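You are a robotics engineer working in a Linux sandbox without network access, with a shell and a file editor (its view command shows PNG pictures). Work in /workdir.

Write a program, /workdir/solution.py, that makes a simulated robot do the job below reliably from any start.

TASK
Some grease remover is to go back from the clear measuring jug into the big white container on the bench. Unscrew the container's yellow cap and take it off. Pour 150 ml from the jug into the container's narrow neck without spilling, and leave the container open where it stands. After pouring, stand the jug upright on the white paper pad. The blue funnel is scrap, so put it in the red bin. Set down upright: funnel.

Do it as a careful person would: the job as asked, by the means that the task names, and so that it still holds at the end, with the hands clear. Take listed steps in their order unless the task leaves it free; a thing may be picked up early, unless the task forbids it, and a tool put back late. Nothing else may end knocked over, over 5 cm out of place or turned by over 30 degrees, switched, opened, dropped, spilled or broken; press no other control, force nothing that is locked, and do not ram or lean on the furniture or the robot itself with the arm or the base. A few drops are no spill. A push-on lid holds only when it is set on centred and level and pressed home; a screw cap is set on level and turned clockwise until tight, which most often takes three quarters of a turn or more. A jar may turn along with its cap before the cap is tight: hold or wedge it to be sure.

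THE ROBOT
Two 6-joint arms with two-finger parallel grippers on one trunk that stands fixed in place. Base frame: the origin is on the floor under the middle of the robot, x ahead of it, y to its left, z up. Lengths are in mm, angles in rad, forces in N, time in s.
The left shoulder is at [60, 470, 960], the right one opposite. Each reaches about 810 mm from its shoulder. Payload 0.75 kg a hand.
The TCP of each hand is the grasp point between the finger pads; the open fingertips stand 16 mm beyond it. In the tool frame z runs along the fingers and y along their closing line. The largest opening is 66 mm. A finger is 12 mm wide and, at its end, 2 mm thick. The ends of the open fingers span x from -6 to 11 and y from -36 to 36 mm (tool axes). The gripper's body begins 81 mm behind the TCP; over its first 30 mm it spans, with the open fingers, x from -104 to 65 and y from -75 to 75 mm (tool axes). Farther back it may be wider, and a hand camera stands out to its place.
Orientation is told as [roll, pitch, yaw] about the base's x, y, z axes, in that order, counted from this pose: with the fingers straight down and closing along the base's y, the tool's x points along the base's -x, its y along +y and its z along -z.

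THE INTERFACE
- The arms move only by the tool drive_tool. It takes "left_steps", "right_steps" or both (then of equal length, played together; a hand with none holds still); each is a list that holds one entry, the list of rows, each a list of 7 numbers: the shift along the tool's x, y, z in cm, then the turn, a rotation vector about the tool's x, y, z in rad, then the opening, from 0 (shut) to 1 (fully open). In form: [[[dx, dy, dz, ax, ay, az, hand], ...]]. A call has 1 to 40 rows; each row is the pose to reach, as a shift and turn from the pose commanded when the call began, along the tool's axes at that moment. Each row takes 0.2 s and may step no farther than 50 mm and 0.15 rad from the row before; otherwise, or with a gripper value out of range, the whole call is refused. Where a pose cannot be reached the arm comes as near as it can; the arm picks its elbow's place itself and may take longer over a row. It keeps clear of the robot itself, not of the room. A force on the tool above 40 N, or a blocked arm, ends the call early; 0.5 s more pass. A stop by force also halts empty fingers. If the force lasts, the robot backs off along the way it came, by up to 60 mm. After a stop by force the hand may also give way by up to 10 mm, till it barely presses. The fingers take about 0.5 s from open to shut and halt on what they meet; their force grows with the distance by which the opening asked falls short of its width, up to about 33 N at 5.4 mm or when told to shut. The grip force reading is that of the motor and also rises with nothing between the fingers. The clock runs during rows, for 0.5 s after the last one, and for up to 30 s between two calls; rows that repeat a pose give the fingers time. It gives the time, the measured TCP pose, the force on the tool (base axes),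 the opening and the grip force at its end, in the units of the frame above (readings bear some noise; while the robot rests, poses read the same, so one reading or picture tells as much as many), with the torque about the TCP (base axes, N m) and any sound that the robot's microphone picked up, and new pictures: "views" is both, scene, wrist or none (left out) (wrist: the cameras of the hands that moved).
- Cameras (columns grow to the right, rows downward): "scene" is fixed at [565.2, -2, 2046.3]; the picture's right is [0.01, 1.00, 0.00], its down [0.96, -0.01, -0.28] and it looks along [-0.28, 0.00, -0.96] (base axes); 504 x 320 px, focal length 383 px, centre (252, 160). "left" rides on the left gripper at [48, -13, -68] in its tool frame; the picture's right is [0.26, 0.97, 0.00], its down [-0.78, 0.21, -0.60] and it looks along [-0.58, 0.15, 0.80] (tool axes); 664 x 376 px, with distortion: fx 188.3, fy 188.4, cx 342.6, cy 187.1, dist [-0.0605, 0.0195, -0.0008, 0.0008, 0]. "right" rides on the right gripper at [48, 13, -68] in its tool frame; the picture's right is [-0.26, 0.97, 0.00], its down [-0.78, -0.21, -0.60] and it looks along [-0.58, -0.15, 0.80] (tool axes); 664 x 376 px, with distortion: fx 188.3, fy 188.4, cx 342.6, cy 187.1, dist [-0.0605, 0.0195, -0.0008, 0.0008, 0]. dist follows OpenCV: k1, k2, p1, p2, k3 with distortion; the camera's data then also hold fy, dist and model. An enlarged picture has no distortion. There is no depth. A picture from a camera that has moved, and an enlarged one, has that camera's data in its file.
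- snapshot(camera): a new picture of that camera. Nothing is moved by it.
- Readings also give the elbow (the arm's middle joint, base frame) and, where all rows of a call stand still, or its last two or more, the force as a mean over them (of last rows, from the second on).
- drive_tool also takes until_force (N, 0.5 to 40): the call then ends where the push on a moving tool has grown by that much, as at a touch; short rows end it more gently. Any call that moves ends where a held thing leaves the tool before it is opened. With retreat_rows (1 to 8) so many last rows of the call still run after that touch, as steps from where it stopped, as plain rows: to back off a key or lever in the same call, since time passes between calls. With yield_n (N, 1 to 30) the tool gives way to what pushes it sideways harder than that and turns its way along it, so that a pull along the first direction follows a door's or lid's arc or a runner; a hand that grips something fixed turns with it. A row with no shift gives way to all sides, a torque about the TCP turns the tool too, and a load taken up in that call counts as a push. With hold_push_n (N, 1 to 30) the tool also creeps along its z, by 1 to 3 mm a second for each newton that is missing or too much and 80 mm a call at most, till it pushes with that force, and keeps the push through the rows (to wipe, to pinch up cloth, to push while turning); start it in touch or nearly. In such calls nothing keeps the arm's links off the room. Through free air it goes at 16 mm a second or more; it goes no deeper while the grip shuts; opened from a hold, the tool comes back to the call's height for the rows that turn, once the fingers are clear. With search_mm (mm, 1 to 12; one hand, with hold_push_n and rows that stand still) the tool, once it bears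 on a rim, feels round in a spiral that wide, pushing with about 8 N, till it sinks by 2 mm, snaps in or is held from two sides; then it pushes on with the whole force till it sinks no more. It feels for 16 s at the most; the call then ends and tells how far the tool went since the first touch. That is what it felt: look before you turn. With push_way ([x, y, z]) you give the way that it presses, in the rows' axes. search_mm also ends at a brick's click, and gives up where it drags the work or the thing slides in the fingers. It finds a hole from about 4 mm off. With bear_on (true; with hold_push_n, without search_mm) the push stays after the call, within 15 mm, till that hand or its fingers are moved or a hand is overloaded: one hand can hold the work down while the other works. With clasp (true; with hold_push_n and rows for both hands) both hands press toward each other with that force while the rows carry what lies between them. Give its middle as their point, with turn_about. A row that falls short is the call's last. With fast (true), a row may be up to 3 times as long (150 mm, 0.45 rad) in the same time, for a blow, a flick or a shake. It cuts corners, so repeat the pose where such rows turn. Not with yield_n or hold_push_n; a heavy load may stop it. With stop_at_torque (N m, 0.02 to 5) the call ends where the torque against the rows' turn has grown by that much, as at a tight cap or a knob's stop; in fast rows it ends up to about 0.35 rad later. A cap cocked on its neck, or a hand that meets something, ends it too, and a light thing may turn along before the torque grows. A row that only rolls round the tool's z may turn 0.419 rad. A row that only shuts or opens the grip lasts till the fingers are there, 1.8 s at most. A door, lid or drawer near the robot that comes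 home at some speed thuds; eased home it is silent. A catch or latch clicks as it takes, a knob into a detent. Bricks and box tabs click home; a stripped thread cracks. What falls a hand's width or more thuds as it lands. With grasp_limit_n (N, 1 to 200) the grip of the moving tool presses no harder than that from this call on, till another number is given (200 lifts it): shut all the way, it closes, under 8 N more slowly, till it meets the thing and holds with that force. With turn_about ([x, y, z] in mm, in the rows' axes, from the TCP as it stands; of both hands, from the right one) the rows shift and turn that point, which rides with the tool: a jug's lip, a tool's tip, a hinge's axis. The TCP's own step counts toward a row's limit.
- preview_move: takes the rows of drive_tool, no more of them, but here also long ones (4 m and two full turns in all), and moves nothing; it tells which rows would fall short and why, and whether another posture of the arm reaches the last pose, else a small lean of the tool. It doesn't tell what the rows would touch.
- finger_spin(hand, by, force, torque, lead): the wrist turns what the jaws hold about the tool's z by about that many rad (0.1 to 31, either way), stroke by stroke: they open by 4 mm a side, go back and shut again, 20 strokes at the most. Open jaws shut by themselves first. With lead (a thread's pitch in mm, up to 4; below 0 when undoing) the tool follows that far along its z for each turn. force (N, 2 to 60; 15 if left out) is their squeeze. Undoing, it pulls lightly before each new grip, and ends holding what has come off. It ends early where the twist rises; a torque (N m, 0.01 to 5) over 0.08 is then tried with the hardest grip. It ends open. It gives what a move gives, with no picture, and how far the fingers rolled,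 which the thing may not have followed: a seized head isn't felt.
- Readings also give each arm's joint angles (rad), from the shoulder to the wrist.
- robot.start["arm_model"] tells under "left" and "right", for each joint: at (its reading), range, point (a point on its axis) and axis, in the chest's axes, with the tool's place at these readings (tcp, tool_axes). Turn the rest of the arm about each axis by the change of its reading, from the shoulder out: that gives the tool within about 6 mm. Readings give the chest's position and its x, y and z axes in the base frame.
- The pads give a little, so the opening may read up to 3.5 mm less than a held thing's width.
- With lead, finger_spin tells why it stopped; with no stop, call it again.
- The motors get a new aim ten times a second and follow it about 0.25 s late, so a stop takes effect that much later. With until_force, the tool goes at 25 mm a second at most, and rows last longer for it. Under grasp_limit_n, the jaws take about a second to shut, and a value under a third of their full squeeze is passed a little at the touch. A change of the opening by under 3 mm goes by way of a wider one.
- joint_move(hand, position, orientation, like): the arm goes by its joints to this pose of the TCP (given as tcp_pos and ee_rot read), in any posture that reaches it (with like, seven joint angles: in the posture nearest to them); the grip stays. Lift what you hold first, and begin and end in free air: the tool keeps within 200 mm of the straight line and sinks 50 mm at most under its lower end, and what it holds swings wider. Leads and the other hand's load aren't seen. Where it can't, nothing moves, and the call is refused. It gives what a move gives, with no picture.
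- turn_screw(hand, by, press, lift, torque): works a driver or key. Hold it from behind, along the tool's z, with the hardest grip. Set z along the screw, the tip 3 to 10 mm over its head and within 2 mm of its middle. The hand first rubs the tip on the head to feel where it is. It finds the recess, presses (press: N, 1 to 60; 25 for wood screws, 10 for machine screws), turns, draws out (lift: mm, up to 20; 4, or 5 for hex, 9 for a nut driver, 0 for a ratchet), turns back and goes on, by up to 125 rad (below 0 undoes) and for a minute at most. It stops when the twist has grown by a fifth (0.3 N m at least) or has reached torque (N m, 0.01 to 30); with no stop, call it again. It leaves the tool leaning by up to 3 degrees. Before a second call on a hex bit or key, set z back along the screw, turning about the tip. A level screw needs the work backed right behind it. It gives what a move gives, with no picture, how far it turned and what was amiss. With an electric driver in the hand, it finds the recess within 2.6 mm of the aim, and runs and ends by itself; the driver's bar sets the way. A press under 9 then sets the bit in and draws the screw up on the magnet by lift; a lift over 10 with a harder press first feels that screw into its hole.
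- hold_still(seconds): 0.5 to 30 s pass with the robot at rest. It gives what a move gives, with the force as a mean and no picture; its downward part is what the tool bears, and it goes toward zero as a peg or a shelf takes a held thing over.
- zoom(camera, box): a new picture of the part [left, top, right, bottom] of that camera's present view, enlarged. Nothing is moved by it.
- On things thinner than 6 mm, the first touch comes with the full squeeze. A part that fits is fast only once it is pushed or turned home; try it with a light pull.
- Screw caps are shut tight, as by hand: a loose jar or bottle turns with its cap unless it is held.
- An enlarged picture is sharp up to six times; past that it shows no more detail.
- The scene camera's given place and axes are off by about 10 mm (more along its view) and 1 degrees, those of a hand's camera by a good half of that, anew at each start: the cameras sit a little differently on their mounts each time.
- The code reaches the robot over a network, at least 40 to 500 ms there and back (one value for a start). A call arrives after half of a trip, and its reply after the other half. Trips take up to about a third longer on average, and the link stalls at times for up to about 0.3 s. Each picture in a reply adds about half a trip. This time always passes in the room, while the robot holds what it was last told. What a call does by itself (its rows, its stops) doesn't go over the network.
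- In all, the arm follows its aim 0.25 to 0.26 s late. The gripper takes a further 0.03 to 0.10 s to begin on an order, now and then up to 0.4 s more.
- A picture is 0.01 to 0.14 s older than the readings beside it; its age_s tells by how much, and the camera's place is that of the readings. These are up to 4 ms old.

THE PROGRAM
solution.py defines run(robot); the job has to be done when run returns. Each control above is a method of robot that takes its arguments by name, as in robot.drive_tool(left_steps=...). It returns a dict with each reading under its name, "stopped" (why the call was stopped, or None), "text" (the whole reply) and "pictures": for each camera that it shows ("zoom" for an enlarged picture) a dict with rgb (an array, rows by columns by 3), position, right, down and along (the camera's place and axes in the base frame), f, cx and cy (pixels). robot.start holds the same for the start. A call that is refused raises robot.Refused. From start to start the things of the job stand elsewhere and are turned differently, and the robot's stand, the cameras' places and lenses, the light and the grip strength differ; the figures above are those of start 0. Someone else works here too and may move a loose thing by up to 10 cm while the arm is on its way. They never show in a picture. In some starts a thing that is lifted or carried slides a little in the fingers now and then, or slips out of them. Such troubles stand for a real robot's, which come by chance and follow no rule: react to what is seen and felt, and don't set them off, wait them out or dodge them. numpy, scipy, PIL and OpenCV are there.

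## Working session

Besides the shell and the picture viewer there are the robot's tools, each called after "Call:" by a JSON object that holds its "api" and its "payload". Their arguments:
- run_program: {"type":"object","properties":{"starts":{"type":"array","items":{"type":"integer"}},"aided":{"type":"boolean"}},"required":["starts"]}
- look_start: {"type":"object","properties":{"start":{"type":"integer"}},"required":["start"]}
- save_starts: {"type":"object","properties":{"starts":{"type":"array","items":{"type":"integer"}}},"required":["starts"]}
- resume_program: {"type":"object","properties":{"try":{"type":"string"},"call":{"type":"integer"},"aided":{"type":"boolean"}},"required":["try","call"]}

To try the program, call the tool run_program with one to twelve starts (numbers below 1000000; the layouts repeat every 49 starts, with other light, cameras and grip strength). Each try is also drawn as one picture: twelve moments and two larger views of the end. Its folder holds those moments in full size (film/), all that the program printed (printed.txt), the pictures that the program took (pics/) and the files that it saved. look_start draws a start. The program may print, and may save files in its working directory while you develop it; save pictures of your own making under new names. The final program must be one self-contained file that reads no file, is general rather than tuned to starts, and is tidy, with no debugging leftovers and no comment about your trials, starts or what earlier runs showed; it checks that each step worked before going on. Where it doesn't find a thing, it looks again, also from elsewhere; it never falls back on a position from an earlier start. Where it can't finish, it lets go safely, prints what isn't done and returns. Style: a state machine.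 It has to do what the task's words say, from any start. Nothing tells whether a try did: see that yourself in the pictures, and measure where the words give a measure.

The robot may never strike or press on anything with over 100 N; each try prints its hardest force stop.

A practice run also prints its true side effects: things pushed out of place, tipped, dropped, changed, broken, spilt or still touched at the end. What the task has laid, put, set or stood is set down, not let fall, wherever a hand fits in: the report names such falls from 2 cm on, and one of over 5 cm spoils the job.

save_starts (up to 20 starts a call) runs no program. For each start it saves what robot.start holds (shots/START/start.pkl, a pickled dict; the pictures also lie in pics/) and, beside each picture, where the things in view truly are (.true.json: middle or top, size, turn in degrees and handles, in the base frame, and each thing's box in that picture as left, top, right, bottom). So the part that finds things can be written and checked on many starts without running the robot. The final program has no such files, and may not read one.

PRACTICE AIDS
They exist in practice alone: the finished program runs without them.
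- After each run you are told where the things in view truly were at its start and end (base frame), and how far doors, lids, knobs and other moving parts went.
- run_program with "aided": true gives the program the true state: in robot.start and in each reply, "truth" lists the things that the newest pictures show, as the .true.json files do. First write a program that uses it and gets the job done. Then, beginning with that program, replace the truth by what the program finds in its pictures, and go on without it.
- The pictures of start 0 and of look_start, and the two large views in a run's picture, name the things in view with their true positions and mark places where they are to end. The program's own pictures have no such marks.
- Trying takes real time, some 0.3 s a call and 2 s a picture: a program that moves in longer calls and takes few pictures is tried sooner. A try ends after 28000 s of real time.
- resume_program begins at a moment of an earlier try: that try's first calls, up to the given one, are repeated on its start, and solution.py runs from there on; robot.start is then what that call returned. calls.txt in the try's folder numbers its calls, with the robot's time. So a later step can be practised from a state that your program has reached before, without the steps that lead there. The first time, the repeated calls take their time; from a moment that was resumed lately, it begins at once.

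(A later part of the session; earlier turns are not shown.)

```bash
cd /workdir; cat src/d_things.py src/e_room.py
```

```text
# ---------------------------------------------------------------- the shapes of the things

def rounded(half_x, half_y, r, z, front=np.inf):
    """A rectangle with round corners, cut off at x = front."""
    a = (np.arange(4)[:, None] + np.linspace(0, 1, 6)) * math.pi / 2
    signs = np.array([[1, 1], [-1, 1], [-1, -1], [1, -1]])[:, None]
    xy = (np.stack([np.cos(a), np.sin(a)], -1) * r + signs * [half_x - r, half_y - r]).reshape(-1, 2)
    return np.column_stack([np.minimum(xy[:, 0], front), xy[:, 1], np.full(24, float(z))])


def ball(centre, r):
    return np.vstack([ring(math.cos(a), math.sin(a), 12) for a in (-0.9, -0.45, 0, 0.45, 0.9)] + [UP, -UP]) * r + centre


class Shape:
    """Convex parts and lines in a thing's own frame, whose origin lies at its foot, on its axis.

    Each part is (name, feature, points, form, weight). The forms are "solid" (an outline that other solid
    parts may hide), "clear" (an outline that nothing hides), "loop" and "line".
    """

    def __init__(self, *parts):
        self.parts = parts
        self.points = np.vstack([part[2] for part in parts])
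        self.first = np.cumsum([0] + [len(part[2]) for part in parts])
        self.weights = {part[0]: part[4] for part in parts}
        self.afloat = np.concatenate([np.full(len(part[2]), part[0] == "level") for part in parts])[:, None] * UP

    def curves(self, uv, reach):
        lines = [hull(uv[k:k + len(points)], k) if form in ("solid", "clear") else strand(len(points), k, form == "loop")
                 for (_, _, points, form, _), k in zip(self.parts, self.first)]
        solids = [s for s, part in zip(lines, self.parts) if part[3] == "solid"]
        return [(name, kind, s, *(uv[o[:, 0]] for o in solids if o is not s and form == "solid"))
                for s, (name, kind, _, form, _) in zip(lines, self.parts)]


CAP = np.vstack([ring(23.6, 0), ring(23.6, 20), ring(22.2, 22)])
CANISTER = (
    ("belly", "edge", np.vstack([rounded(92, 64, 34, 20), rounded(92, 64, 34, 127)]), "solid", 0.5),
    ("chest", "edge", np.vstack([rounded(92, 64, 34, 127, 25.5), rounded(92, 64, 34, 216, 25.5),
                                 rounded(81, 53, 30, 230, 25.5), rounded(58, 30, 20, 244, 25.5)]), "solid", 0.5),
    ("step", "faint", np.array([[25.5, -62, 221], [26.5, -40, 242], [33.5, -20, 245],
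                                [33.5, 20, 245], [26.5, 40, 242], [25.5, 62, 221]]), "line", 0.5),
    ("bar", "faint", np.vstack([ball([77, 0, 140], 12), ball([77, 0, 222], 12)]), "clear", 0.3),
    ("bow", "faint", np.vstack([ball([45, 0, 232], 11.5), ball([71, 0, 230], 11.5)]), "clear", 0.5))
HANDLE = (("bow", "faint", box((58, 90), (-10.3, 10.3), (140,)), "clear", 0.7),
          ("bar", "faint", box((89.5, 98.5), (-10.3, 10.3), (37, 133)), "clear", 0.7))
SHAPES = {
    "container": Shape(("cap", "yellow", CAP + UP * CAP_SEAT, "clear", 1), *CANISTER),
    "open container": Shape(("mouth", "dark", ring(20.8, MOUTH_HEIGHT), "clear", 1), *CANISTER),
    "container's end": Shape(("cap", "yellow", CAP + UP * CAP_SEAT, "clear", 1), *CANISTER[:2], (*CANISTER[3][:4], 1)),
    "cap": Shape(("cap", "yellow", CAP, "clear", 1)),
    "jug": Shape(("level", "edge", ring(50.6, 42), "loop", 1), ("rim", "glint", jug_rim(), "loop", 1.5),
                 ("wall", "faint", np.vstack([ring(50, 1), ring(58.6, 144)]), "clear", 0.5), *HANDLE),
    "pad": Shape(("sheet", "white", box((-74, 74), (-52.5, 52.5), (PAD_TOP,)), "clear", 1)),
    "funnel": Shape(("cone", "blue", np.vstack([ring(57.5, 0), ring(57.5, 4.2), ring(8.3, 67, 12)]), "solid", 1),
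                    ("tab", "blue", np.vstack([ring(11.4, 1, 16) + [66.5, 0, 0], box((50,), (-11.4, 11.4), (1,))]), "solid", 0.5),
                    ("spout", "edge", np.vstack([ring(8.3, 67, 12), ring(4.5, 123, 12)]), "clear", 0.3)),
    "bin": Shape(("walls", "red", np.vstack([box((-70, 70), (-112, 112), (0,)), box((-73, 73), (-112, 116), (135,))]), "clear", 1),
                 ("floor", "faint", box((-68, 68), (-110.5, 110.5), (BIN_FLOOR,))[[0, 1, 3, 2]], "loop", 0.6)),
}
NECK = np.vstack([ring(21, 0), ring(21.3, -8)])
FINGER = np.array([[2.5, 30.9, 11.2], [2.5, 32.9, 11.2], [11.4, 30.9, 11.4], [11.2, 32.9, 11.3],
                   [-8.6, 33.8, -20], [-7, 44.2, -20], [18.2, 33, -20], [18, 46.6, -21]])


def fingers(width):
    """The ends of both fingers in the tool's frame."""
    one = FINGER - [0, 33 - width / 2, 0]
    return np.array([one, one * [1, -1, 1]])


def finger_model(T):
    def curves(uv, reach):
        outlines = {k: hull(uv[k:k + 8], k) for k in (0, 8)}
        return [(k, "dark", outline[(outline < k + 4).any(1)]) for k, outline in outlines.items()]
    return lambda x: carry(T @ moved(np.eye(4), x, LENS["left"]), np.vstack(fingers(66))), curves, {0: 1, 8: 1}


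def shape_model(name, T, pivot):
    shape = SHAPES[name]
    return lambda x: carry(moved(T, x, pivot), shape.points + shape.afloat * x[6]), shape.curves, shape.weights


def neck_model(T):
    def curves(uv, reach):
        side = hull(uv)
        return [("mouth", "edge", strand(48, 0, True)), ("sides", "edge", side[(side < 48).sum(1) == 1])]
    return lambda x: carry(moved(T, x, np.zeros(3)), NECK), curves, {"mouth": 1, "sides": 0.5}


def jug_model(J, eye, up=None):
    """The jug seen from the side; x[6] is what it holds. Without up it stands on the level, and its handle counts."""
    handle = Shape(*HANDLE)
    low = len(JUG)
    marks = 192 + 6 * np.arange(7)[:, None]
    near = ring(1, 0, 64) @ unit(carry(inverse(J), eye) * [1, 1, 0]) > 0.17
    weights = {"liquid": 1, "level": 1, "rim": 1, "marks": 1, "ends": 0.3, "wall": 1, "far": 0.3}

    def points(x):
        K = moved(J, x, JUG_MIDDLE)
        return carry(K, np.vstack([JUG, liquid(x[6], UP if up is None else up @ K[:3, :3]), handle.points]))

    def curves(uv, reach):
        surface = strand(64, low + 64, True)
        body = hull(uv[low:low + 128], low)
        found = [("liquid", "liquid", body[(body < low + 64).any(1)]), ("level", "liquid", surface[near & np.roll(near, -1)])]
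        if reach <= 10:
            found += [("rim", "glint", strand(96, 0, True)), ("marks", "tick", (marks[:, None] + strand(4)).reshape(-1, 2))]
        if reach <= 6:
            found += [("ends", "tick end", marks + [4, 5])]
        if reach <= 6 and up is None:
            found += [(name, kind, s + low + 128) for name, kind, s in handle.curves(uv[low + 128:], reach)]
        if reach <= 4:
            wall = hull(uv[96:192], 96)
            found += [("wall", "edge", wall[(wall < 144).any(1)]), ("far", "edge", surface[~near])]
        return found
    return points, curves, {**weights, **(handle.weights if up is None else {})}


class Look(NamedTuple):
    """How a thing shows from above: a patch of one colour at some height, and where on the bench to seek it."""
    colour: str
    height: float
    inner: float
    outer: float
    frame: float
    area: tuple
    yaws: np.ndarray
    good: float


ALL_ROUND = np.radians(np.arange(0, 360, 12))
LOOKS = {
    "container": Look("yellow", 282, 20, 28, 130, (160, 560, -220, 280), ALL_ROUND, 0.48),
    "open container": Look("dark", MOUTH_HEIGHT, 15, 26, 130, (160, 560, -220, 280), ALL_ROUND, 0.48),
    "cap": Look("yellow", 20, 20, 28, 70, (160, 700, -560, 560), np.zeros(1), 0.5),
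    "jug": Look("brown", 30, 48, 62, 135, (170, 760, -620, 60), ALL_ROUND, 0.55),
    "pad": Look("white", PAD_TOP, 45, 88, 120, (250, 760, -620, 0), ALL_ROUND[:15], 0.6),
    "funnel": Look("blue", 15, 50, 70, 100, (170, 690, -200, 540), ALL_ROUND, 0.6),
    "bin": Look("red", 60, 80, 140, 170, (300, 740, -200, 240), np.radians([-12, 0, 12]), 0.4),
}


def disc(radius, size):
    return (np.hypot(*np.mgrid[-size:size + 1, -size:size + 1]) <= radius).astype(np.float32)


def spots(view, name, count):
    """The likeliest places of a thing: patches of its colour and size that stand out from what is round them."""
    look = LOOKS[name]
    x, y = np.meshgrid(np.arange(40.0, 880, 4), np.arange(-760.0, 700, 4), indexing="ij")
    grid = np.stack([x, y, np.full(x.shape, BENCH + look.height)], -1)
    uv = view.project(grid)
    flat = sample(view.map(look.colour), uv)
    size = int(look.outer / 4) + 3
    middle, rest = disc(look.inner / 4, size), disc(size, size) - disc(look.outer / 4, size)
    if look.colour in ("white", "dark"):
        sector = np.floor(np.arctan2(*np.mgrid[-size:size + 1, -size:size + 1]) * 4 / math.pi) % 8
        around = np.sort([cv2.filter2D(flat, -1, rest * (sector == k) / rest[sector == k].sum()) for k in range(8)], axis=0)[-2]
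    else:
        around = cv2.filter2D(flat, -1, rest / rest.sum())
    score = cv2.filter2D(flat, -1, middle / middle.sum()) - around
    if name == "container":
        score += cv2.filter2D(sample(view.map("white"), uv), -1, rest / rest.sum())
    x0, x1, y0, y1 = look.area
    score[~((x > x0) & (x < x1) & (y > y0) & (y < y1) & view.inside(uv))] = -np.inf
    found = []
    while len(found) < count and np.isfinite(score.max()):
        found.append(grid.reshape(-1, 3)[score.argmax()])
        score[np.linalg.norm(grid - found[-1], axis=-1) < 70] = -np.inf
    return [pose(p - UP * look.height) for p in found]


def locate(view, name, guess, yaws=(0,), covers=()):
    """Fits a thing near the guessed pose, at the same height and tilt. Gives the score and the pose."""
    shape, look = SHAPES[name], LOOKS[name]
    base, anchor = guess[:3, 3], carry(guess, UP * look.height)
    ray = unit(anchor - view.p)

    def points(x):
        return (shape.points + shape.afloat * x[4]) @ (rotz(x[3]) @ guess[:3, :3]).T + base + [x[0], x[1], 0] + ray * x[2]

    def attempt(xy, yaw, reaches):
        spread = [15, 15, 15, 0.15, 8 * shape.afloat.any()]
        return fit(view, (points, shape.curves, shape.weights), [*xy, 0, yaw, 0], spread, reaches, covers=covers)

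    scatter = np.random.default_rng(0).normal(size=(30, 2)) * look.inner / 3
    first = max((attempt(xy, yaws[k % len(yaws)], (16, 10, 5, 3)) for k, xy in enumerate(scatter)), key=lambda a: a[0])[1]
    score, x = max((attempt(first[:2], yaw, (10, 6, 4, 3, 2)) for yaw in (*yaws, first[3])), key=lambda a: a[0])
    sight = anchor + [x[0], x[1], 0] + ray * x[2] - view.p
    return score, pose(base + view.p + sight * (anchor[2] - view.p[2]) / sight[2] - anchor, rotz(x[3]) @ guess[:3, :3])


# ---------------------------------------------------------------- obstacles and routes

# Blocks stand on the bench: name, middle x and y, half sizes, corner radius and height, in the thing's frame.
BLOCKS = {
    "container": [("body", 0, 0, 92, 64, 34, 135), ("body", -45, 0, 47, 64, 34, 220), ("body", 0, 0, 26, 64, 3, 222),
                  ("body", -22, 0, 54, 46, 25, 243), ("bar", 57, 0, 32, 12, 10, 243), ("neck", 0, 0, 24, 24, 24, 286)],
    "jug": [("jug", 0, 0, 59, 59, 59, 145), ("jug", -55, 0, 15, 15, 15, 145), ("handle", 78, 0, 22, 11, 3, 142)],
    "bin": [("bin", -71, 2, 3, 114, 0, 132), ("bin", 71, 2, 3, 114, 0, 132), ("bin", 0, 114, 73, 3, 0, 132),
            ("bin", 0, -120, 73, 9, 0, 72), ("gauge", 250, 10, 150, 60, 20, 230)],
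    "funnel": [("funnel", 0, 0, 58, 58, 58, 14), ("funnel", 0, 0, 42, 42, 42, 35), ("funnel", 0, 0, 26, 26, 26, 55),
               ("funnel", 66, 0, 12, 12, 12, 6), ("spout", 0, 0, 9, 9, 9, 125)],
    "pad": [("pad", 0, 0, 74, 53, 0, 9)],
    "cap": [("cap", 0, 0, 24, 24, 24, 26)],
}
FIXED = [("bench", 700, 0, 510, 1500, 0, 0), ("stand", -100, 0, 290, 800, 0, 35)] + [
    ("stand", 60, y, r, r, r, top) for y in (-470, 470) for r, top in ((100, 60), (68, 225))]


def balls(points, radius):
    return np.column_stack([points, np.full(len(points), float(radius))])


def hand_balls(opening):
    fingers = [balls(box(xs, (-33 * opening - r, 33 * opening + r), (z,)), r) for xs, z, r in (
        ((0, 8), 14, 2), ((-7, 10), 0, 4), ((-12, 0, 15), -20, 8), ((-16, 2, 20), -42, 12), ((-10, 12), -66, 12))]
    return np.vstack(fingers + [balls(box((-23, 18), (-64, -32, 0, 32, 64), (-90,)), 14),
                                balls(box((53,), (-14, 14), (-76, -90)), 14),
                                balls(box((-60, -90), (-10, 10), (-122,)), 25),
                                balls(box((0,), (0,), (-130, -165, -200)), 40)])


LOAD_BALLS = {
    "jug": balls(np.vstack([ring(jug_wall(z) - 8, z, 14) for z in (8, 40, 72, 104, 136)] + [[[-62, 0, 138]]]), 8),
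    "funnel": balls(np.vstack([ring(53.5, 4, 28), ring(32, 32, 10), [[73, 0, 4], [66, 7, 4], [66, -7, 4]]]), 4),
    "cap": balls(ring(13, 11, 6), 11),
}


class Load(NamedTuple):
    """A thing in a hand: its name, the tool's pose in the thing's frame, and how far it may tilt on the way."""
    name: str
    grip: np.ndarray
    tilt: float = math.pi


def short_of(value, wanted, scale):
    return float((np.maximum(wanted - np.asarray(value), 0) ** 2).sum()) / scale ** 2


class Room:
    """Where the things stand, how the arms are posed and what they hold."""

    def __init__(self):
        self.things = {}
        self.joints = {side: PARK for side in OTHER}
        self.loads = {side: None for side in OTHER}

    def poses(self):
        """The poses of the things, those in the hands included."""
        held = {load.name: fk(side, self.joints[side]) @ inverse(load.grip) for side, load in self.loads.items() if load}
        return {**self.things, **held}

    def supposing(self, side=None, q=None, **things):
        """A copy with an arm posed otherwise, or with things put elsewhere or (None) taken away."""
        room = Room()
        room.things = {name: T for name, T in {**self.things, **things}.items() if T is not None}
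        room.joints, room.loads = {**self.joints, **({side: q} if side else {})}, dict(self.loads)
        return room

    def blocks(self, skip):
        far = max([570] + [T[0, 3] + 80 for T in self.things.values()])
        rows = [(*block, 0.0) for block in FIXED + [("equipment", far + 400, 0, 400, 1500, 0, 105)]]
        for thing, T in self.things.items():
            rows += [(name, *carry(T, [x, y, 0])[:2], *size, yaw_of(T)) for name, x, y, *size in BLOCKS[thing]]
        return np.array([row[1:] for row in rows if row[0] not in skip]).T

    def distances(self, centres, skip=()):
        """From each point to each block."""
        x, y, half_x, half_y, r, top, yaw = self.blocks(skip).astype(np.float32)
        centres = centres.astype(np.float32)
        dx, dy = centres[..., :1] - x, centres[..., 1:2] - y
        a = np.abs(dx * np.cos(yaw) + dy * np.sin(yaw)) - (half_x - r)
        b = np.abs(dy * np.cos(yaw) - dx * np.sin(yaw)) - (half_y - r)
        flat = np.hypot(np.maximum(a, 0), np.maximum(b, 0)) + np.minimum(np.maximum(a, b), 0) - r
        high = centres[..., 2:] - (np.float32(BENCH) + top)
        return np.hypot(np.maximum(flat, 0), np.maximum(high, 0)) + np.minimum(np.maximum(flat, high), 0)

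    def body(self, side, Q, opening, load):
        """The arm as balls (middles for each pose, radii): the hand, the forearm, the upper arm and the load."""
        elbow, wrist, T = chain(side, Q)

        def in_hand(b):
            return b[:, :3] @ T[:, :3, :3].transpose(0, 2, 1) + T[:, None, :3, 3], b[:, 3]

        def link(a, b, shares):
            return a[:, None] + np.array(shares)[:, None] * (b - a)[:, None], np.full(len(shares), 36.0)

        held = LOAD_BALLS[load.name] if load else np.zeros((0, 4))
        held = np.column_stack([carry(inverse(load.grip), held[:, :3]), held[:, 3]]) if load else held
        return (in_hand(hand_balls(opening)), link(wrist, elbow, (0.15, 0.3, 0.45, 0.6, 0.8, 1.0)),
                link(elbow, SHOULDER[side], (0.2, 0.4, 0.6)), in_hand(held))

    def gaps(self, side, Q, opening=1.0, load=None, skip=(), load_skip=()):
        """For each pose the clearances to each block, to the other arm and to the arm's own links."""
        def joined(*parts):
            return np.concatenate([p[0] for p in parts], 1), np.concatenate([p[1] for p in parts])

        def between(a, b):
            d = np.linalg.norm(a[0][:, :, None].astype(np.float32) - b[0][:, None].astype(np.float32), axis=-1)
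            return (d - a[1][:, None] - b[1]).min((1, 2))[:, None]

        hand, fore, upper, held = self.body(side, Q, opening, load)
        arm = joined(hand, fore)
        other = joined(*self.body(OTHER[side], self.joints[OTHER[side]], 1.0, self.loads[OTHER[side]]))
        front = joined((hand[0][:, :-3], hand[1][:-3]), held)
        columns = [(self.distances(arm[0], skip) - arm[1][:, None]).min(1),
                   between(joined(arm, held), other) - 15, between(front, joined(fore, upper)) + 10]
        if load:
            columns.append((self.distances(held[0], load_skip) - held[1][:, None]).min(1))
        return np.hstack(columns)

    def cost(self, side, Q, opening=1.0, load=None, skip=(), load_skip=(), precise=True):
        """How awkward a joint path is: near things or joint limits, with the elbow or the wrist too straight."""
        if Q is None:
            return math.inf
        bend = Q[:, 2].min() - CRANK - (0.2 if load and load.name == "jug" else 0)
        jump = np.abs(np.diff(Q, axis=0)).max(initial=0)
        if bend < 0.65 or jump > 1.0:
            return math.inf
        gap = self.gaps(side, Q, opening, load, skip, load_skip).min(0)
        if gap.min() < 0:
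            return math.inf
        return (short_of(gap, 25, 14) + short_of(gap, 8, 3) + short_of(bend, 1.1, 0.12) + short_of(-jump, -0.3, 0.3)
                + short_of(np.minimum(Q - Q_LO, Q_HI - Q).min(), 0.3, 0.12)
                + short_of(np.abs(Q[:, 4]).min(), 0.4, 0.2) * precise + 0.15 * np.abs(Q[:, [3, 5]]).mean())

    def route(self, side, goal, opening=1.0, margin=30):
        """A joint path to the goal that keeps well off everything, and keeps a load upright enough."""
        start, load = self.joints[side], self.loads[side]
        A, B = fk(side, start), fk(side, goal)
        ends = self.gaps(side, np.array([start, goal]), opening, load) - 3
        least_bend = min(start[2], goal[2], CRANK + 1.3) - 0.02
        rng = np.random.default_rng(0)
        found = []
        for attempt in range(900):
            corners = [start]
            for t in ([], [rng.uniform()], [rng.uniform(0, 0.3), rng.uniform(0.7, 1)])[attempt and 1 + attempt % 2]:
                via = backed(shifted(blend(A, B, t), rng.normal(0, 45, 3) + UP * rng.uniform(0, 220)), rng.uniform(0, 80))
                near = start + t * (goal - start)
                Q = trace(side, [via], near)
                if Q is None or (not load and attempt % 3 == 0):
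                    Q = [np.clip(near + rng.normal(0, 0.25, 6) + [0, -0.35, 0.1, 0, 0, 0], Q_LO + 0.1, Q_HI - 0.1)]
                corners.append(Q[0])
            Q = resampled(side, np.array(corners + [goal]), 25, 0.15)
            if Q[:, 2].min() < least_bend or (found and len(Q) >= len(found[-1])):
                continue
            T = chain(side, Q)[2]
            if load and np.min((T @ inverse(load.grip))[:, 2, 2]) < math.cos(load.tilt):
                continue
            way = np.arange(len(Q))[:, None] * 3.0
            need = np.minimum(np.minimum(ends[0] + way, ends[1] + way[::-1]), margin if attempt < 600 else 15)
            if np.all(self.gaps(side, Q, opening, load) >= need):
                found.append(Q)
            if found and (attempt == 0 or attempt > 120):
                break
        if not found:
            raise Setback(f"no free way for the {side} arm")
        return found[-1]
```

```bash
cd /workdir; cat src/f_plan.py src/g_arm.py
```

```text
# ---------------------------------------------------------------- choosing grasps and places

BAR = np.array([77.0, 0.0, 192.0])
CAP_GRIP = 16.0
BAR_OPENING, HANDLE_OPENING, BOW_OPENING, SPOUT_OPENING = 0.8, 0.5, 0.8, 0.6
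JUG_SAG = math.radians(9)
JUG_CARRY_TILT = math.radians(33)
JUG_SHOW_TILT = math.radians(24)
LIP_PLACE = np.array([-3.0, 0.0, 31.0])


class Plan(NamedTuple):
    """A grasp or a place: the tool's pose in the thing's frame and the joint path that leads to it."""
    cost: float
    side: str
    grip: np.ndarray
    path: np.ndarray
    extra: object = None


def ranked(plans):
    return sorted((plan for plan in plans if plan.cost < math.inf), key=lambda plan: plan.cost)


def best(plans, what):
    plans = ranked(plans)
    if not plans:
        raise Setback(f"no way to {what}")
    return plans[0]


def bearing(side, p):
    return math.atan2(p[1] - SHOULDER[side][1], p[0] - SHOULDER[side][0])


def holds(room, side):
    """Grasps on the container's handle."""
    C = room.things["container"]
    for aside, dip in itertools.product(np.radians(np.arange(-84, 85, 12)), np.radians([20, 30, 42])):
        grip = tool(BAR, math.pi + aside, dip)
        for Q in traces(side, line(backed(C @ grip, 90), C @ grip)):
            yield Plan(room.cost(side, Q, BAR_OPENING, skip=("bar",)) + 0.5 * aside ** 2 + 2 * dip ** 2, side, grip, Q)


def stroke_poses(T, axis, stroke):
    return [swung(T, axis, UP * a) for a in np.linspace(0, stroke, math.ceil(abs(stroke) / 0.15) + 1)]


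def cap_path(T, axis, stroke):
    arc = stroke_poses(T, axis, stroke)
    return line(backed(T, 80), T)[:-1] + arc[:-1] + line(arc[-1], shifted(backed(arc[-1], 15), UP * 35))


def strokes(room, side):
    """Grasps on the cap, each with the angle by which the hand can take it round."""
    C = room.things["container"]
    cap = carry(C, UP * (CAP_SEAT + CAP_GRIP))
    for stroke, aside, dip in itertools.product((1.3, 0.95, 0.7), np.radians([-40, -20, 0, 20, 40]), np.radians([27, 33, 39, 45])):
        T = tool(cap, bearing(side, cap) + aside - stroke / 2, dip)
        for Q in traces(side, cap_path(T, cap, stroke)):
            cost = room.cost(side, Q, skip=("neck",), precise=False) + 2.5 / stroke + 6 * (0.8 - dip) ** 2
            yield Plan(cost, side, inverse(C) @ T, Q, stroke)


def plan_opening(room):
    """Which hand holds the container and how, and how the other one turns the cap."""
    pairs = []
    for holder, turner in OTHER.items():
        turns = ranked(strokes(room.supposing(holder, PARK), turner))[:16]
        for hold in ranked(holds(room.supposing(turner, PARK), holder))[:5]:
            held = room.supposing(holder, hold.path[-1])
            pairs += [hold._replace(extra=plan, cost=hold.cost + plan.cost + held.cost(turner, plan.path, skip=("neck",), precise=False))
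                      for plan in turns]
    return best(pairs, "hold the container and turn its cap")


def cap_places(room, side, bare):
    """Places for the cap in the hand, on bare bench among the other things; bare(points) tells where that is."""
    load = room.loads[side]
    xy = np.array([T[:2, 3] for T in room.things.values()])
    spots = box(np.arange(xy[:, 0].min() + 15, min(xy[:, 0].max(), 540), 25), np.arange(-400, 420, 25), (BENCH,))
    free = room.distances(spots + UP * 2, ("bench",)).min(1)
    good = (free > 42) & bare(spots) & (np.abs(spots[:, 1] - SHOULDER[side][1]) < 420)
    dip = max(-math.asin(load.grip[2, 2]), math.radians(47))
    for p, gap in sorted(zip(spots[good], free[good]), key=lambda a: -a[1])[:80]:
        for aside in (-1.2, -0.6, 0, 0.6, 1.2):
            T = tool(p, bearing(side, p) + aside, dip)
            low = (carry(T @ inverse(load.grip), LOAD_BALLS["cap"][:, :3])[:, 2] - 11).min()
            T = shifted(T, UP * (BENCH - low))
            Q = trace(side, line(shifted(T, UP * 70), T), room.joints[side])
            cost = room.cost(side, Q, load=load, skip=("bench",), load_skip=("bench",)) + short_of(gap, 100, 30) + abs(p[1]) / 400
            yield Plan(cost, side, inverse(pose(p)) @ T, Q, p)


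def sagged(grip):
    """The grip on the jug once its weight has bent the fingers."""
    return swung(grip, grip[:3, 3], grip[:3, 2] * JUG_SAG)


def pour_step(mouth, azimuth, tilt, onset):
    """The jug's pose on its way to the neck: the lip comes in and down as the tilt nears the onset of the flow."""
    early = max(0.0, onset - math.radians(3) - tilt)
    return pour_pose(mouth + rotz(azimuth) @ (LIP_PLACE + early * np.array([-95, 0, 60])), azimuth, tilt)


def pour_tilts(ml):
    """The tilts at which the flow sets in and at which the wanted amount has left."""
    return brim_tilt(ml - 30), brim_tilt(ml - AMOUNT - 55)


def lookouts(room, mouth, azimuth):
    """Places for the left camera, from which it sees the neck and the tilted jug from the side."""
    target = mouth - 55 * heading(azimuth) + UP * 35
    for oblique, distance, aside in itertools.product(np.radians([0, 12, 24]), (290, 250), (0, 0.25)):
        T = gaze("left", mouth + distance * heading(azimuth - math.pi / 2 + oblique) + UP * 50, target, aside)
        for Q in traces("left", [T]):
            cost = room.cost("left", Q, precise=False) + (oblique / 0.3) ** 2 + (290 - distance) / 60 + 3 * aside
            yield Plan(cost, "left", T, Q)


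def pours(room, load, near, ml):
    """Directions in which to pour, each with its lookout."""
    mouth = carry(room.things["container"], UP * MOUTH_HEIGHT)
    onset, last = pour_tilts(ml)
    for azimuth in np.radians(np.arange(110, 211, 10)):
        poses = [pour_step(mouth, azimuth, tilt, onset) @ load.grip for tilt in np.linspace(JUG_SHOW_TILT, last, 8)]
        Q = trace("right", poses, near)
        cost = room.supposing("left", PARK).cost("right", Q, HANDLE_OPENING, load, load_skip=("neck",))
        if cost < math.inf:
            for lookout in ranked(lookouts(room.supposing("right", Q[0]), mouth, azimuth))[:1]:
                cost += lookout.cost + short_of(-np.abs(Q[0] - near).max(), -1.8, 0.3)
                yield Plan(cost, "right", load.grip, Q, (azimuth, lookout.path[0]))


def jug_places(room, load, near):
    """Ways to stand the jug in the hand on the pad and to draw the hand away."""
    centre = carry(room.things["pad"], UP * PAD_TOP)
    for yaw in np.radians(np.arange(-170, 61, 10)):
        J = pose(centre, rotz(yaw))
        T = J @ load.grip
        Q = trace("right", line(shifted(T, UP * 70), T), near)
        cost = room.cost("right", Q, 0.15, load, load_skip=("bench", "pad", "equipment"))
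        if cost < math.inf:
            away = trace("right", line(T, backed(T, 70)), Q[-1])
            cost += room.cost("right", away, HANDLE_OPENING) + short_of(-np.abs(Q[0] - near).max(), -1.5, 0.3)
            yield Plan(cost, "right", load.grip, Q, yaw)


def peek(T):
    """A pose behind a level grasp, pitched down so that the camera has the whole jug in view."""
    return tool(backed(T, 75)[:3, 3] + UP * 10, math.atan2(T[1, 2], T[0, 2]), 0.8)


def handle_grasps(room):
    """Grasps on the jug's handle from the side on which the scale is."""
    J = room.things["jug"]
    for dip in np.radians([10, 18, 26]):
        grip = tool([97, 3, 92], math.pi / 2, dip)
        for Q in traces("right", line(peek(J @ grip), backed(J @ grip, 75), J @ grip)):
            lift = trace("right", line(J @ grip, shifted(J @ sagged(grip), UP * 60)), Q[-1])
            cost = room.cost("right", Q, HANDLE_OPENING, skip=("handle",))
            cost += room.supposing(jug=None).cost("right", lift, 0.15, Load("jug", grip), load_skip=("bench", "pad", "stand"))
            yield Plan(cost, "right", grip, Q)


def jug_jobs(room, ml):
    """Grasps on the jug, judged with the pour and the place on the pad that follow."""
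    empty = room.supposing(jug=None)
    for grasp in ranked(handle_grasps(room)):
        load = Load("jug", sagged(grasp.grip))
        for pour in ranked(pours(empty, load, grasp.path[-1], ml))[:1]:
            for place in ranked(jug_places(empty, load, pour.path[0]))[:1]:
                yield grasp._replace(cost=grasp.cost + pour.cost + place.cost, extra=pour)


def jug_turns(room):
    """Ways to swivel the standing jug by the top of its handle, to where the handle is easy to take."""
    J = room.things["jug"]
    empty = room.supposing(jug=None)
    for yaw in np.radians(np.arange(-110, 1, 22)):
        after = min((plan.cost for plan in handle_grasps(room.supposing(jug=pose(J[:3, 3], rotz(yaw))))), default=math.inf)
        by = (yaw - yaw_of(J)) % (2 * math.pi)
        for angle, lean, roll in itertools.product((by, by - 2 * math.pi), np.radians([-25, 0, 25]), (0, math.pi)):
            if after < math.inf and 0.3 < abs(angle) < 4.2:
                grip = pose([90, 0, 131], roty(lean) @ R_DOWN @ rotz(roll))
                arc = stroke_poses(J @ grip, J[:3, 3], angle)
                for Q in traces("right", line(backed(arc[0], 80), arc[0])[:-1] + arc[:-1] + line(arc[-1], backed(arc[-1], 60))):
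                    cost = empty.cost("right", Q, BOW_OPENING) + 2 * after + 0.5 * abs(angle) + 3 * lean ** 2
                    yield Plan(cost, "right", grip, Q, angle)


def funnel_places(room, load, near=None):
    """Ways to lower the funnel in the hand into the bin. It may lean on the way in, which eases the reach."""
    B = room.things["bin"]
    for y, yaw, lean in itertools.product((0, 22, 42), np.radians(np.arange(-100, -19, 10)), (0.1, 0.35)):
        F = pose(carry(B, [0, y, BIN_FLOOR]), rotz(yaw - math.atan2(load.grip[1, 2], load.grip[0, 2])))
        T = F @ load.grip
        poses = [shifted(swung(T, F[:3, 3], -np.cross(UP, heading(yaw)) * lean * t), UP * (150 + 60 * lean) * t)
                 for t in np.linspace(1, 0, 7)]
        for Q in traces("left", poses):
            cost = room.cost("left", Q, 0.3, load, load_skip=("bench",), precise=False) + lean + y / 100
            if cost < math.inf:
                away = trace("left", line(T, shifted(backed(T, 30), UP * 20)), Q[-1])
                cost += room.cost("left", away, 0.4, precise=False) + (0 if near is None else 0.3 * np.abs(Q[0] - near).max())
                yield Plan(cost, "left", load.grip, Q, [inverse(B) @ T for T in poses])


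def funnel_jobs(room):
    """Grasps on the funnel's spout, judged with the place in the bin. The tab has to end along the bin."""
    F = room.things["funnel"]
    empty = room.supposing(funnel=None)
    for (dip, roll), height in itertools.product(np.radians([(62, 0), (52, 0), (50, 180), (42, 180), (35, 180)]), (108, 117)):
        grasps = []
        for aside in np.radians(np.arange(0, 360, 15)):
            grip = tool([0, 0, height], aside, dip) @ pose([0, 0, 0], rotz(roll))
            for Q in traces("left", line(backed(F @ grip, 80), F @ grip)):
                cost = room.cost("left", Q, SPOUT_OPENING, skip=("spout",)) + (height - 108) / 4
                grasps.append(Plan(cost, "left", grip, Q, aside))
        for low, high in ((-0.1, 0.4), (0.4, 0.9), (-0.6, -0.1)):
            for grasp in ranked(plan for plan in grasps if low <= wrap(2 * plan.extra) / 2 < high)[:1]:
                for place in ranked(funnel_places(empty, Load("funnel", grasp.grip), grasp.path[-1]))[:1]:
                    yield grasp._replace(cost=grasp.cost + place.cost, extra=place)


# ---------------------------------------------------------------- driving the arms

PLAY = np.array([0.005, 0.011, 0.008, 0.006, 0.006, 0.006])
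BRISK, STEADY, GENTLE = (36, 0.11), (20, 0.06), (10, 0.04)


class Link:
    """The robot's controls; keeps the newest readings and the arms' joint angles in the room."""

    def __init__(self, robot, room):
        self.robot, self.room, self.readings = robot, room, {}
        self.take(robot.start)

    def take(self, reply):
        self.readings.update(reply)
        for side in OTHER:
            self.room.joints[side] = np.delete(np.array(self.readings[side + "_joint angles"], float), 2)
        return reply

    def call(self, control, **arguments):
        try:
            return self.take(getattr(self.robot, control)(**arguments))
        except self.robot.Refused as refusal:
            raise Setback(f"{control} was refused: {refusal}") from refusal

    def tool_pose(self, side):
        R = Rotation.from_euler("xyz", self.readings[side + "_ee_rot"]).as_matrix() @ R_DOWN
        return pose(self.readings[side + "_tcp_pos"], R)


class Arm:
    """One soft arm. Its aim leads the wanted joint angles by their sag and by the play that friction causes."""

    def __init__(self, link, side):
        self.link, self.room, self.side = link, link.room, side
        self.opening = 1.0
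        self.rebase()

    def rebase(self):
        self.command = self.link.tool_pose(self.side)
        self.aim = self.goal = self.q
        self.sag, self.slack = np.zeros(6), np.zeros(6)

    @property
    def q(self):
        return self.room.joints[self.side]

    @property
    def pose(self):
        return fk(self.side, self.q)

    @property
    def width(self):
        return self.link.readings[self.side + "_width"]

    @property
    def load(self):
        return self.room.loads[self.side]

    @load.setter
    def load(self, load):
        self.room.loads[self.side] = load

    def drive(self, aims):
        for first in range(0, len(aims), 30):
            chunk = aims[first:first + 30]
            poses = chain(self.side, chunk)[2]
            rows = [[*D[:3, 3] / 10, *rotvec(D[:3, :3]), self.opening] for D in inverse(self.command) @ poses]
            reply = self.link.call("drive_tool", **{self.side + "_steps": [np.array(rows).tolist()]})
            self.command, self.aim = poses[-1], chunk[-1]
            if reply["stopped"] or np.abs(self.q - self.aim).max() > 0.5:
                self.rebase()
                raise Setback(f"the {self.side} arm did not get through: {reply['stopped']}")

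    def follow(self, path, pace=BRISK, free=True):
        """Follows a joint path. free: the arm now rests in free air, so that what it lags by is its sag."""
        play = PLAY * ([1, 1.5, 1.2, 1, 1, 1] if self.load and self.load.name == "jug" else 1)
        if free:
            self.sag, self.goal = np.clip(self.aim - self.q - play * self.slack, -0.07, 0.07), self.q
        Q = resampled(self.side, np.vstack([self.goal, path]), *pace)
        aims = [self.aim]
        for step, q in zip(np.diff(Q, axis=0), Q[1:]):
            self.slack = np.clip(self.slack + 1.5 * step / play, -1, 1)
            aims.append(np.clip(q + self.sag + play * self.slack, Q_LO + 0.01, Q_HI - 0.01))
        self.goal = Q[-1]
        self.drive(resampled(self.side, np.array(aims), *pace)[1:])

    def path(self, poses):
        Q = trace(self.side, poses, self.goal)
        if Q is None or np.abs(np.diff(np.vstack([self.goal, Q]), axis=0)).max() > 1.3:
            raise Setback(f"the {self.side} arm can't reach that far")
        return Q

    def move(self, *corners, pace=STEADY, free=True):
        self.follow(self.path(line(self.pose if free else fk(self.side, self.goal), *corners)[1:]), pace, free)

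    def settle(self, T):
        """Goes to T. The wrist alone, which sticks least, takes out what is left across the fingers' direction."""
        for _ in range(3):
            self.move(T)
            miss = carry(inverse(self.pose), T[:3, 3])
            if abs(miss[2]) < 3.5 and np.linalg.norm(miss) < 8:
                break
        for _ in range(2):
            across = np.cross(self.pose[:3, 2], T[:3, 3] - self.pose[:3, 3])
            if np.linalg.norm(across) > 2.5:
                self.move(swung(self.pose, backed(self.pose, HAND)[:3, 3], across / HAND), pace=GENTLE)

    def travel(self, goal, opening=None, margin=30):
        """Goes round everything to the joint angles; an empty hand takes the opening on the way."""
        path = self.room.route(self.side, goal, self.width / 66 if opening is None else max(opening, self.width / 66), margin)
        self.opening = self.opening if opening is None else opening
        self.follow(path, STEADY if self.load else BRISK)

    def grip(self, opening):
        self.opening = opening
        self.drive(np.array([self.aim] * 3))

    def lower(self, T):
        """Goes down toward T and on, till the arm falls behind and pushes because its load rests on something."""
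        def lag_and_push(height, free):
            self.move(shifted(T, UP * height), pace=GENTLE, free=free)
            return np.array([self.pose[2, 3] - T[2, 3] - height, self.link.readings[self.side + "_ft_force"][2]])

        lag_and_push(40, True)
        idle = lag_and_push(30, True)
        for height in range(26, -36, -4):
            lag, push = lag_and_push(height, False) - idle
            if lag > 8 or (lag > 1.5 and push > 5):
                return
        raise Setback("nothing bears the load")
```

```bash
cd /workdir; cat src/h_eyes.py src/i_pour.py
```

```text
# ---------------------------------------------------------------- looking

STANDS_ON = {"jug": "pad", "funnel": "bin"}
HAND_PARTS = [box((-37, 67), (-76, 76), (-70, -105)), box((-115, 40), (-38, 38), (-100, -200))]


class Eyes:
    """The three cameras. Those on the hands are set right by the fingers, the overhead one by a hand's finding."""

    def __init__(self, link):
        self.link, self.room = link, link.room
        self.lenses = dict(link.readings["pictures"])
        self.gains = {camera: grey_gains(picture["rgb"]) for camera, picture in self.lenses.items()}
        self.overview = self.lenses["scene"]
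        self.offset, self.findings = np.zeros(3), 0
        self.mounts = {side: self.mount(side) for side in OTHER}

    def mount(self, side):
        T, C = self.link.tool_pose(side), camera_pose(self.lenses[side])
        view = View(self.lenses[side], C, self.gains[side])
        score, x = best_fit(view, finger_model(T), np.zeros(6), [6, 6, 6, 0.01, 0.01, 0.01], 16)
        return inverse(T @ moved(np.eye(4), x * (score > 0.6), LENS["left"])) @ C

    def view(self, camera, picture):
        if camera == "scene":
            return View(picture, shifted(camera_pose(self.lenses[camera]), self.offset), self.gains[camera])
        return View(picture, fk(camera, self.room.joints[camera]) @ self.mounts[camera], self.gains[camera])

    def snapshot(self, camera):
        return self.view(camera, self.link.call("snapshot", camera=camera)["pictures"][camera])

    def look_over(self):
        self.overview = self.link.call("snapshot", camera="scene")["pictures"]["scene"]

    def zoom(self, camera, point, radius):
        wide = self.view(camera, self.lenses[camera])
        uv = wide.project(point + radius * np.vstack([wide.R.T[:2], -wide.R.T[:2]]))
        low = np.clip(uv.min(0), 0, wide.size - 24)
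        frame = [round(edge) for edge in (*low, *np.clip(uv.max(0), low + 24, wide.size))]
        return self.view(camera, self.link.call("zoom", camera=camera, box=frame)["pictures"]["zoom"])

    def covers(self, camera, view, name):
        """The outlines of what may hide the thing: fingers, hands and forearms, and what stands on it or over it."""
        solids = []
        for side in OTHER if camera == "scene" else [camera]:
            elbow, wrist, T = (a[0] for a in chain(side, self.room.joints[side]))
            ends = fingers(self.link.readings[side + "_width"])
            solids += [carry(T, np.vstack([end, end[4:] * [1.3, 1.1, 2.4]])) for end in ends]
            if camera == "scene":
                solids += [carry(T, part) for part in HAND_PARTS] + [np.vstack([ball(wrist, 42), ball(elbow, 42)])]
        solids += [carry(T, SHAPES[top].points[:176]) for top, T in self.room.poses().items() if STANDS_ON.get(top) == name]
        return [uv[hull(uv)[:, 0]] for uv in map(view.project, solids)]

    def examine(self, camera, name, guess, yaws=None):
        """Enlarges the place of the guess and fits the thing there; again, if it lies off the middle."""
        look = LOOKS[name]
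        for _ in range(2):
            view = self.zoom(camera, carry(guess, UP * look.height), look.frame)
            score, T = locate(view, name, guess, look.yaws if yaws is None else yaws, self.covers(camera, view, name))
            if apart(T, guess) < 25 or score < 0.7 * look.good:
                break
            guess = T
        return score, T

    def find(self, camera, name, known=None):
        """The thing's pose, sought first where it was and then all over the picture; None if it doesn't show."""
        def guesses():
            yield from [] if known is None else [known]
            yield from spots(self.view(camera, self.overview) if camera == "scene" else self.snapshot(camera), name, 4)

        found = (LOOKS[name].good, None)
        for guess in guesses():
            found = max(found, self.examine(camera, name, guess), key=lambda a: a[0])
            if found[0] > LOOKS[name].good + 0.12:
                break
        return found[1]

    def align(self, name, T):
        """Shifts the overhead camera, and all that it has found, toward where the hands find things."""
        score, seen = self.examine("scene", name, T, yaws=(0,))
        if score > LOOKS[name].good and apart(seen, T) < 55:
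            self.findings += 1
            by = (T[:3, 3] - seen[:3, 3]) / (self.findings + 0.2)
            self.offset = self.offset + by
            self.room.things = {thing: shifted(at, by) for thing, at in self.room.things.items()}

    def refine(self, side, name, guess, pivot, radius, reach=14.0):
        """The score and the pose of a thing as the hand's camera sees it, about reach from the guess at most."""
        view = self.zoom(side, carry(guess, pivot), radius)
        spread = [reach] * 3 + [0.05, 0.05, 0.05 * (name != "cap"), 8 * (name == "jug")]
        score, x = best_fit(view, shape_model(name, guess, pivot), np.zeros(7), spread, round(2 * reach),
                            (40, 24, 16, 10, 6, 4, 3, 2), self.covers(side, view, name))
        return score, moved(guess, x, pivot)

    def gauge(self, guess, ml, reach=12.0):
        """The score, the pose and the content of the standing jug, as the right camera sees it from the side."""
        view = self.zoom("right", carry(guess, [22, 0, 70]), 90 + 2 * reach)
        spread = [reach] * 3 + [0.05, 0.05, 0.05, 40]
        score, x = best_fit(view, jug_model(guess, view.p), [0] * 6 + [ml], spread, round(2 * reach),
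                            (40, 24, 16, 10, 10, 6, 6, 4, 3, 2), self.covers("right", view, "jug"))
        return score, moved(guess, x, JUG_MIDDLE), x[6]

    def bare(self, points):
        """For points of the bench: was all round them plain, and as bright as most of it, in the last overview?"""
        view = self.view("scene", self.overview)
        uv = view.project(points[:, None] + np.vstack([ring(r, 0, 16) for r in (8, 20, 32, 44)]))
        colours = np.log(sample(cv2.blur(view.image, (2, 2)), uv) + 25)
        level = np.median(colours, axis=(1, 2))
        return (np.ptp(colours, axis=1).max(1) < 0.25) & view.inside(uv).all(1) & (level > np.percentile(level, 75) - 0.35)


# ---------------------------------------------------------------- pouring

class Pour:
    """A pour that the left camera steers. Poses are given in the frame in which the neck stands upright at mouth."""

    def __init__(self, eyes, arm, azimuth, ml):
        self.eyes, self.arm, self.azimuth, self.ml = eyes, arm, azimuth, ml
        self.mouth = carry(eyes.room.things["container"], UP * MOUTH_HEIGHT)
        self.onset = pour_tilts(ml)[0]
        self.grip, self.frame = arm.load.grip, None
        self.see_neck()

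    @property
    def jug(self):
        return self.arm.pose @ inverse(self.grip)

    @property
    def clock(self):
        return self.eyes.link.readings["clock"]

    def see_neck(self):
        """Finds the neck, which also shows what is upright; later calls make sure that it is still there."""
        first = self.frame is None
        N = pose(self.mouth) if first else self.frame @ pose(self.mouth)
        view = self.eyes.zoom("left", N[:3, 3], 60 if first else 45)
        if first:
            x = best_fit(view, neck_model(N), np.zeros(6), [15, 15, 15, 0.05, 0.05, 0], 80)[1]
            N = moved(N, x, np.zeros(3))
            view = self.eyes.zoom("left", N[:3, 3], 45)
        score, x = best_fit(view, neck_model(N), np.zeros(6), [3, 3, 3, 0.02 * first, 0.02 * first, 0], 8, (10, 6, 4, 3, 2))
        if score < 0.4:
            raise Setback("the neck is not where it was")
        self.frame = moved(N, x, np.zeros(3)) @ pose(-self.mouth)

    def see_jug(self, reach=4.0):
        """Measures how the jug lies in the hand; gives what it holds."""
        guess = self.frame @ self.jug
        view = self.eyes.zoom("left", carry(guess, [-25, 0, 65]), 75)
        model = jug_model(guess, view.p, self.frame[:3, 2])
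        for reach in (reach, 14.0):
            score, x = best_fit(view, model, [0] * 6 + [self.ml], [reach] * 3 + [reach / 180] * 3 + [30], round(reach ** 2 / 6),
                                (24, 16, 10, 10, 6, 6, 4, 3, 2)[reach < 5:])
            if score > 0.42:
                self.grip = inverse(inverse(self.frame) @ moved(guess, x, JUG_MIDDLE)) @ self.arm.pose
                return x[6]
        raise Setback("the jug does not show in the hand")

    def aim(self, tilt):
        return pour_step(self.mouth, self.azimuth, tilt, self.onset)

    def miss(self):
        """From the lip to where it should be at this tilt."""
        return carry(self.aim(tilt_of(self.jug)), JUG_LIP) - carry(self.jug, JUG_LIP)

    def tilt_to(self, tilt):
        """Tilts with the whole arm."""
        now = tilt_of(self.jug)
        steps = np.linspace(now, tilt, math.ceil(abs(tilt - now) / 0.12) + 1)[1:] if tilt != now else [tilt]
        self.arm.move(*(self.aim(step) @ self.grip for step in steps), pace=GENTLE)

    def nod_to(self, tilt):
        """Tilts about the lip with the wrist alone, which moves finely; with the whole arm if that won't do."""
        J, T = self.jug, self.arm.pose
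        wrist = backed(T, HAND)[:3, 3]
        lever = carry(J, JUG_LIP) - wrist
        rates = np.vstack([np.cross(np.eye(3), lever).T, 500 * unit(np.cross(UP, J[:3, 2]))])
        vector = np.linalg.lstsq(rates, [*self.miss(), 500 * (tilt - tilt_of(J))], rcond=None)[0]
        if abs(self.miss() @ unit(lever)) > 4 or abs(swung(J, wrist, vector)[2, 1]) > 0.08:
            self.tilt_to(tilt)
        else:
            self.arm.move(swung(T, wrist, vector), pace=GENTLE)

    def measure(self):
        """What the jug holds, seen at a slight tilt where the reading is steady."""
        self.ml = self.see_jug(14.0)
        for _ in range(2):
            self.tilt_to(JUG_SHOW_TILT)
            self.ml = self.see_jug(6.0)
        self.ml = (self.ml + self.see_jug()) / 2
        return self.ml

    def approach(self):
        """Brings the lip over the neck, at a tilt just short of the flow."""
        ready = brim_tilt(self.ml + 45)
        for tilt in np.linspace(JUG_SHOW_TILT, ready, 5)[1:]:
            self.tilt_to(tilt)
            self.see_jug(6.0)
        self.see_neck()
        for _ in range(6):
            self.see_jug()
            if np.linalg.norm(self.miss()) < 3.5:
                return
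            self.nod_to(ready)
        raise Setback("the lip does not come to rest over the neck")

    def run_down_to(self, wanted):
        """Keeps a thin stream going till the jug holds what is wanted. The head is what lies above the lip."""
        boost, history = 0.0, [(self.clock, self.ml)]
        for _ in range(150):
            tilt = tilt_of(self.jug)
            head = np.interp(self.ml - wanted, [5, 40], [52, 62]) + boost
            astray = np.linalg.norm(self.miss()[:2]) > 8
            self.nod_to(tilt - 0.04 if astray else np.clip(brim_tilt(self.ml - head), tilt - 0.03, tilt + 0.02))
            seen = self.see_jug()
            fastest = np.interp(self.ml - brim_volume(tilt_of(self.jug)), [0, 40, 60, 80], [0.5, 3, 10, 20])
            self.ml = float(np.clip(seen, self.ml - fastest * (self.clock - history[-1][0]), self.ml + 4))
            history.append((self.clock, self.ml))
            flow = -np.polyfit(*np.array(history[-4:]).T, 1)[0]
            if self.ml - 0.8 * max(flow, 0) <= wanted:
                return
            if len(history) > 6 and not astray:
                boost = np.clip(boost + np.clip(3.5 - flow, -3, 0.8 * max(0, 2.5 - flow)), -25, 30)
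        raise Setback("the liquid does not run as it should")

    def withdraw(self):
        """Stops the stream, lets the last drop fall and takes the jug back from the neck."""
        self.nod_to(tilt_of(self.jug) - 0.07)
        self.arm.grip(0.0)
        self.tilt_to(JUG_SHOW_TILT)
```

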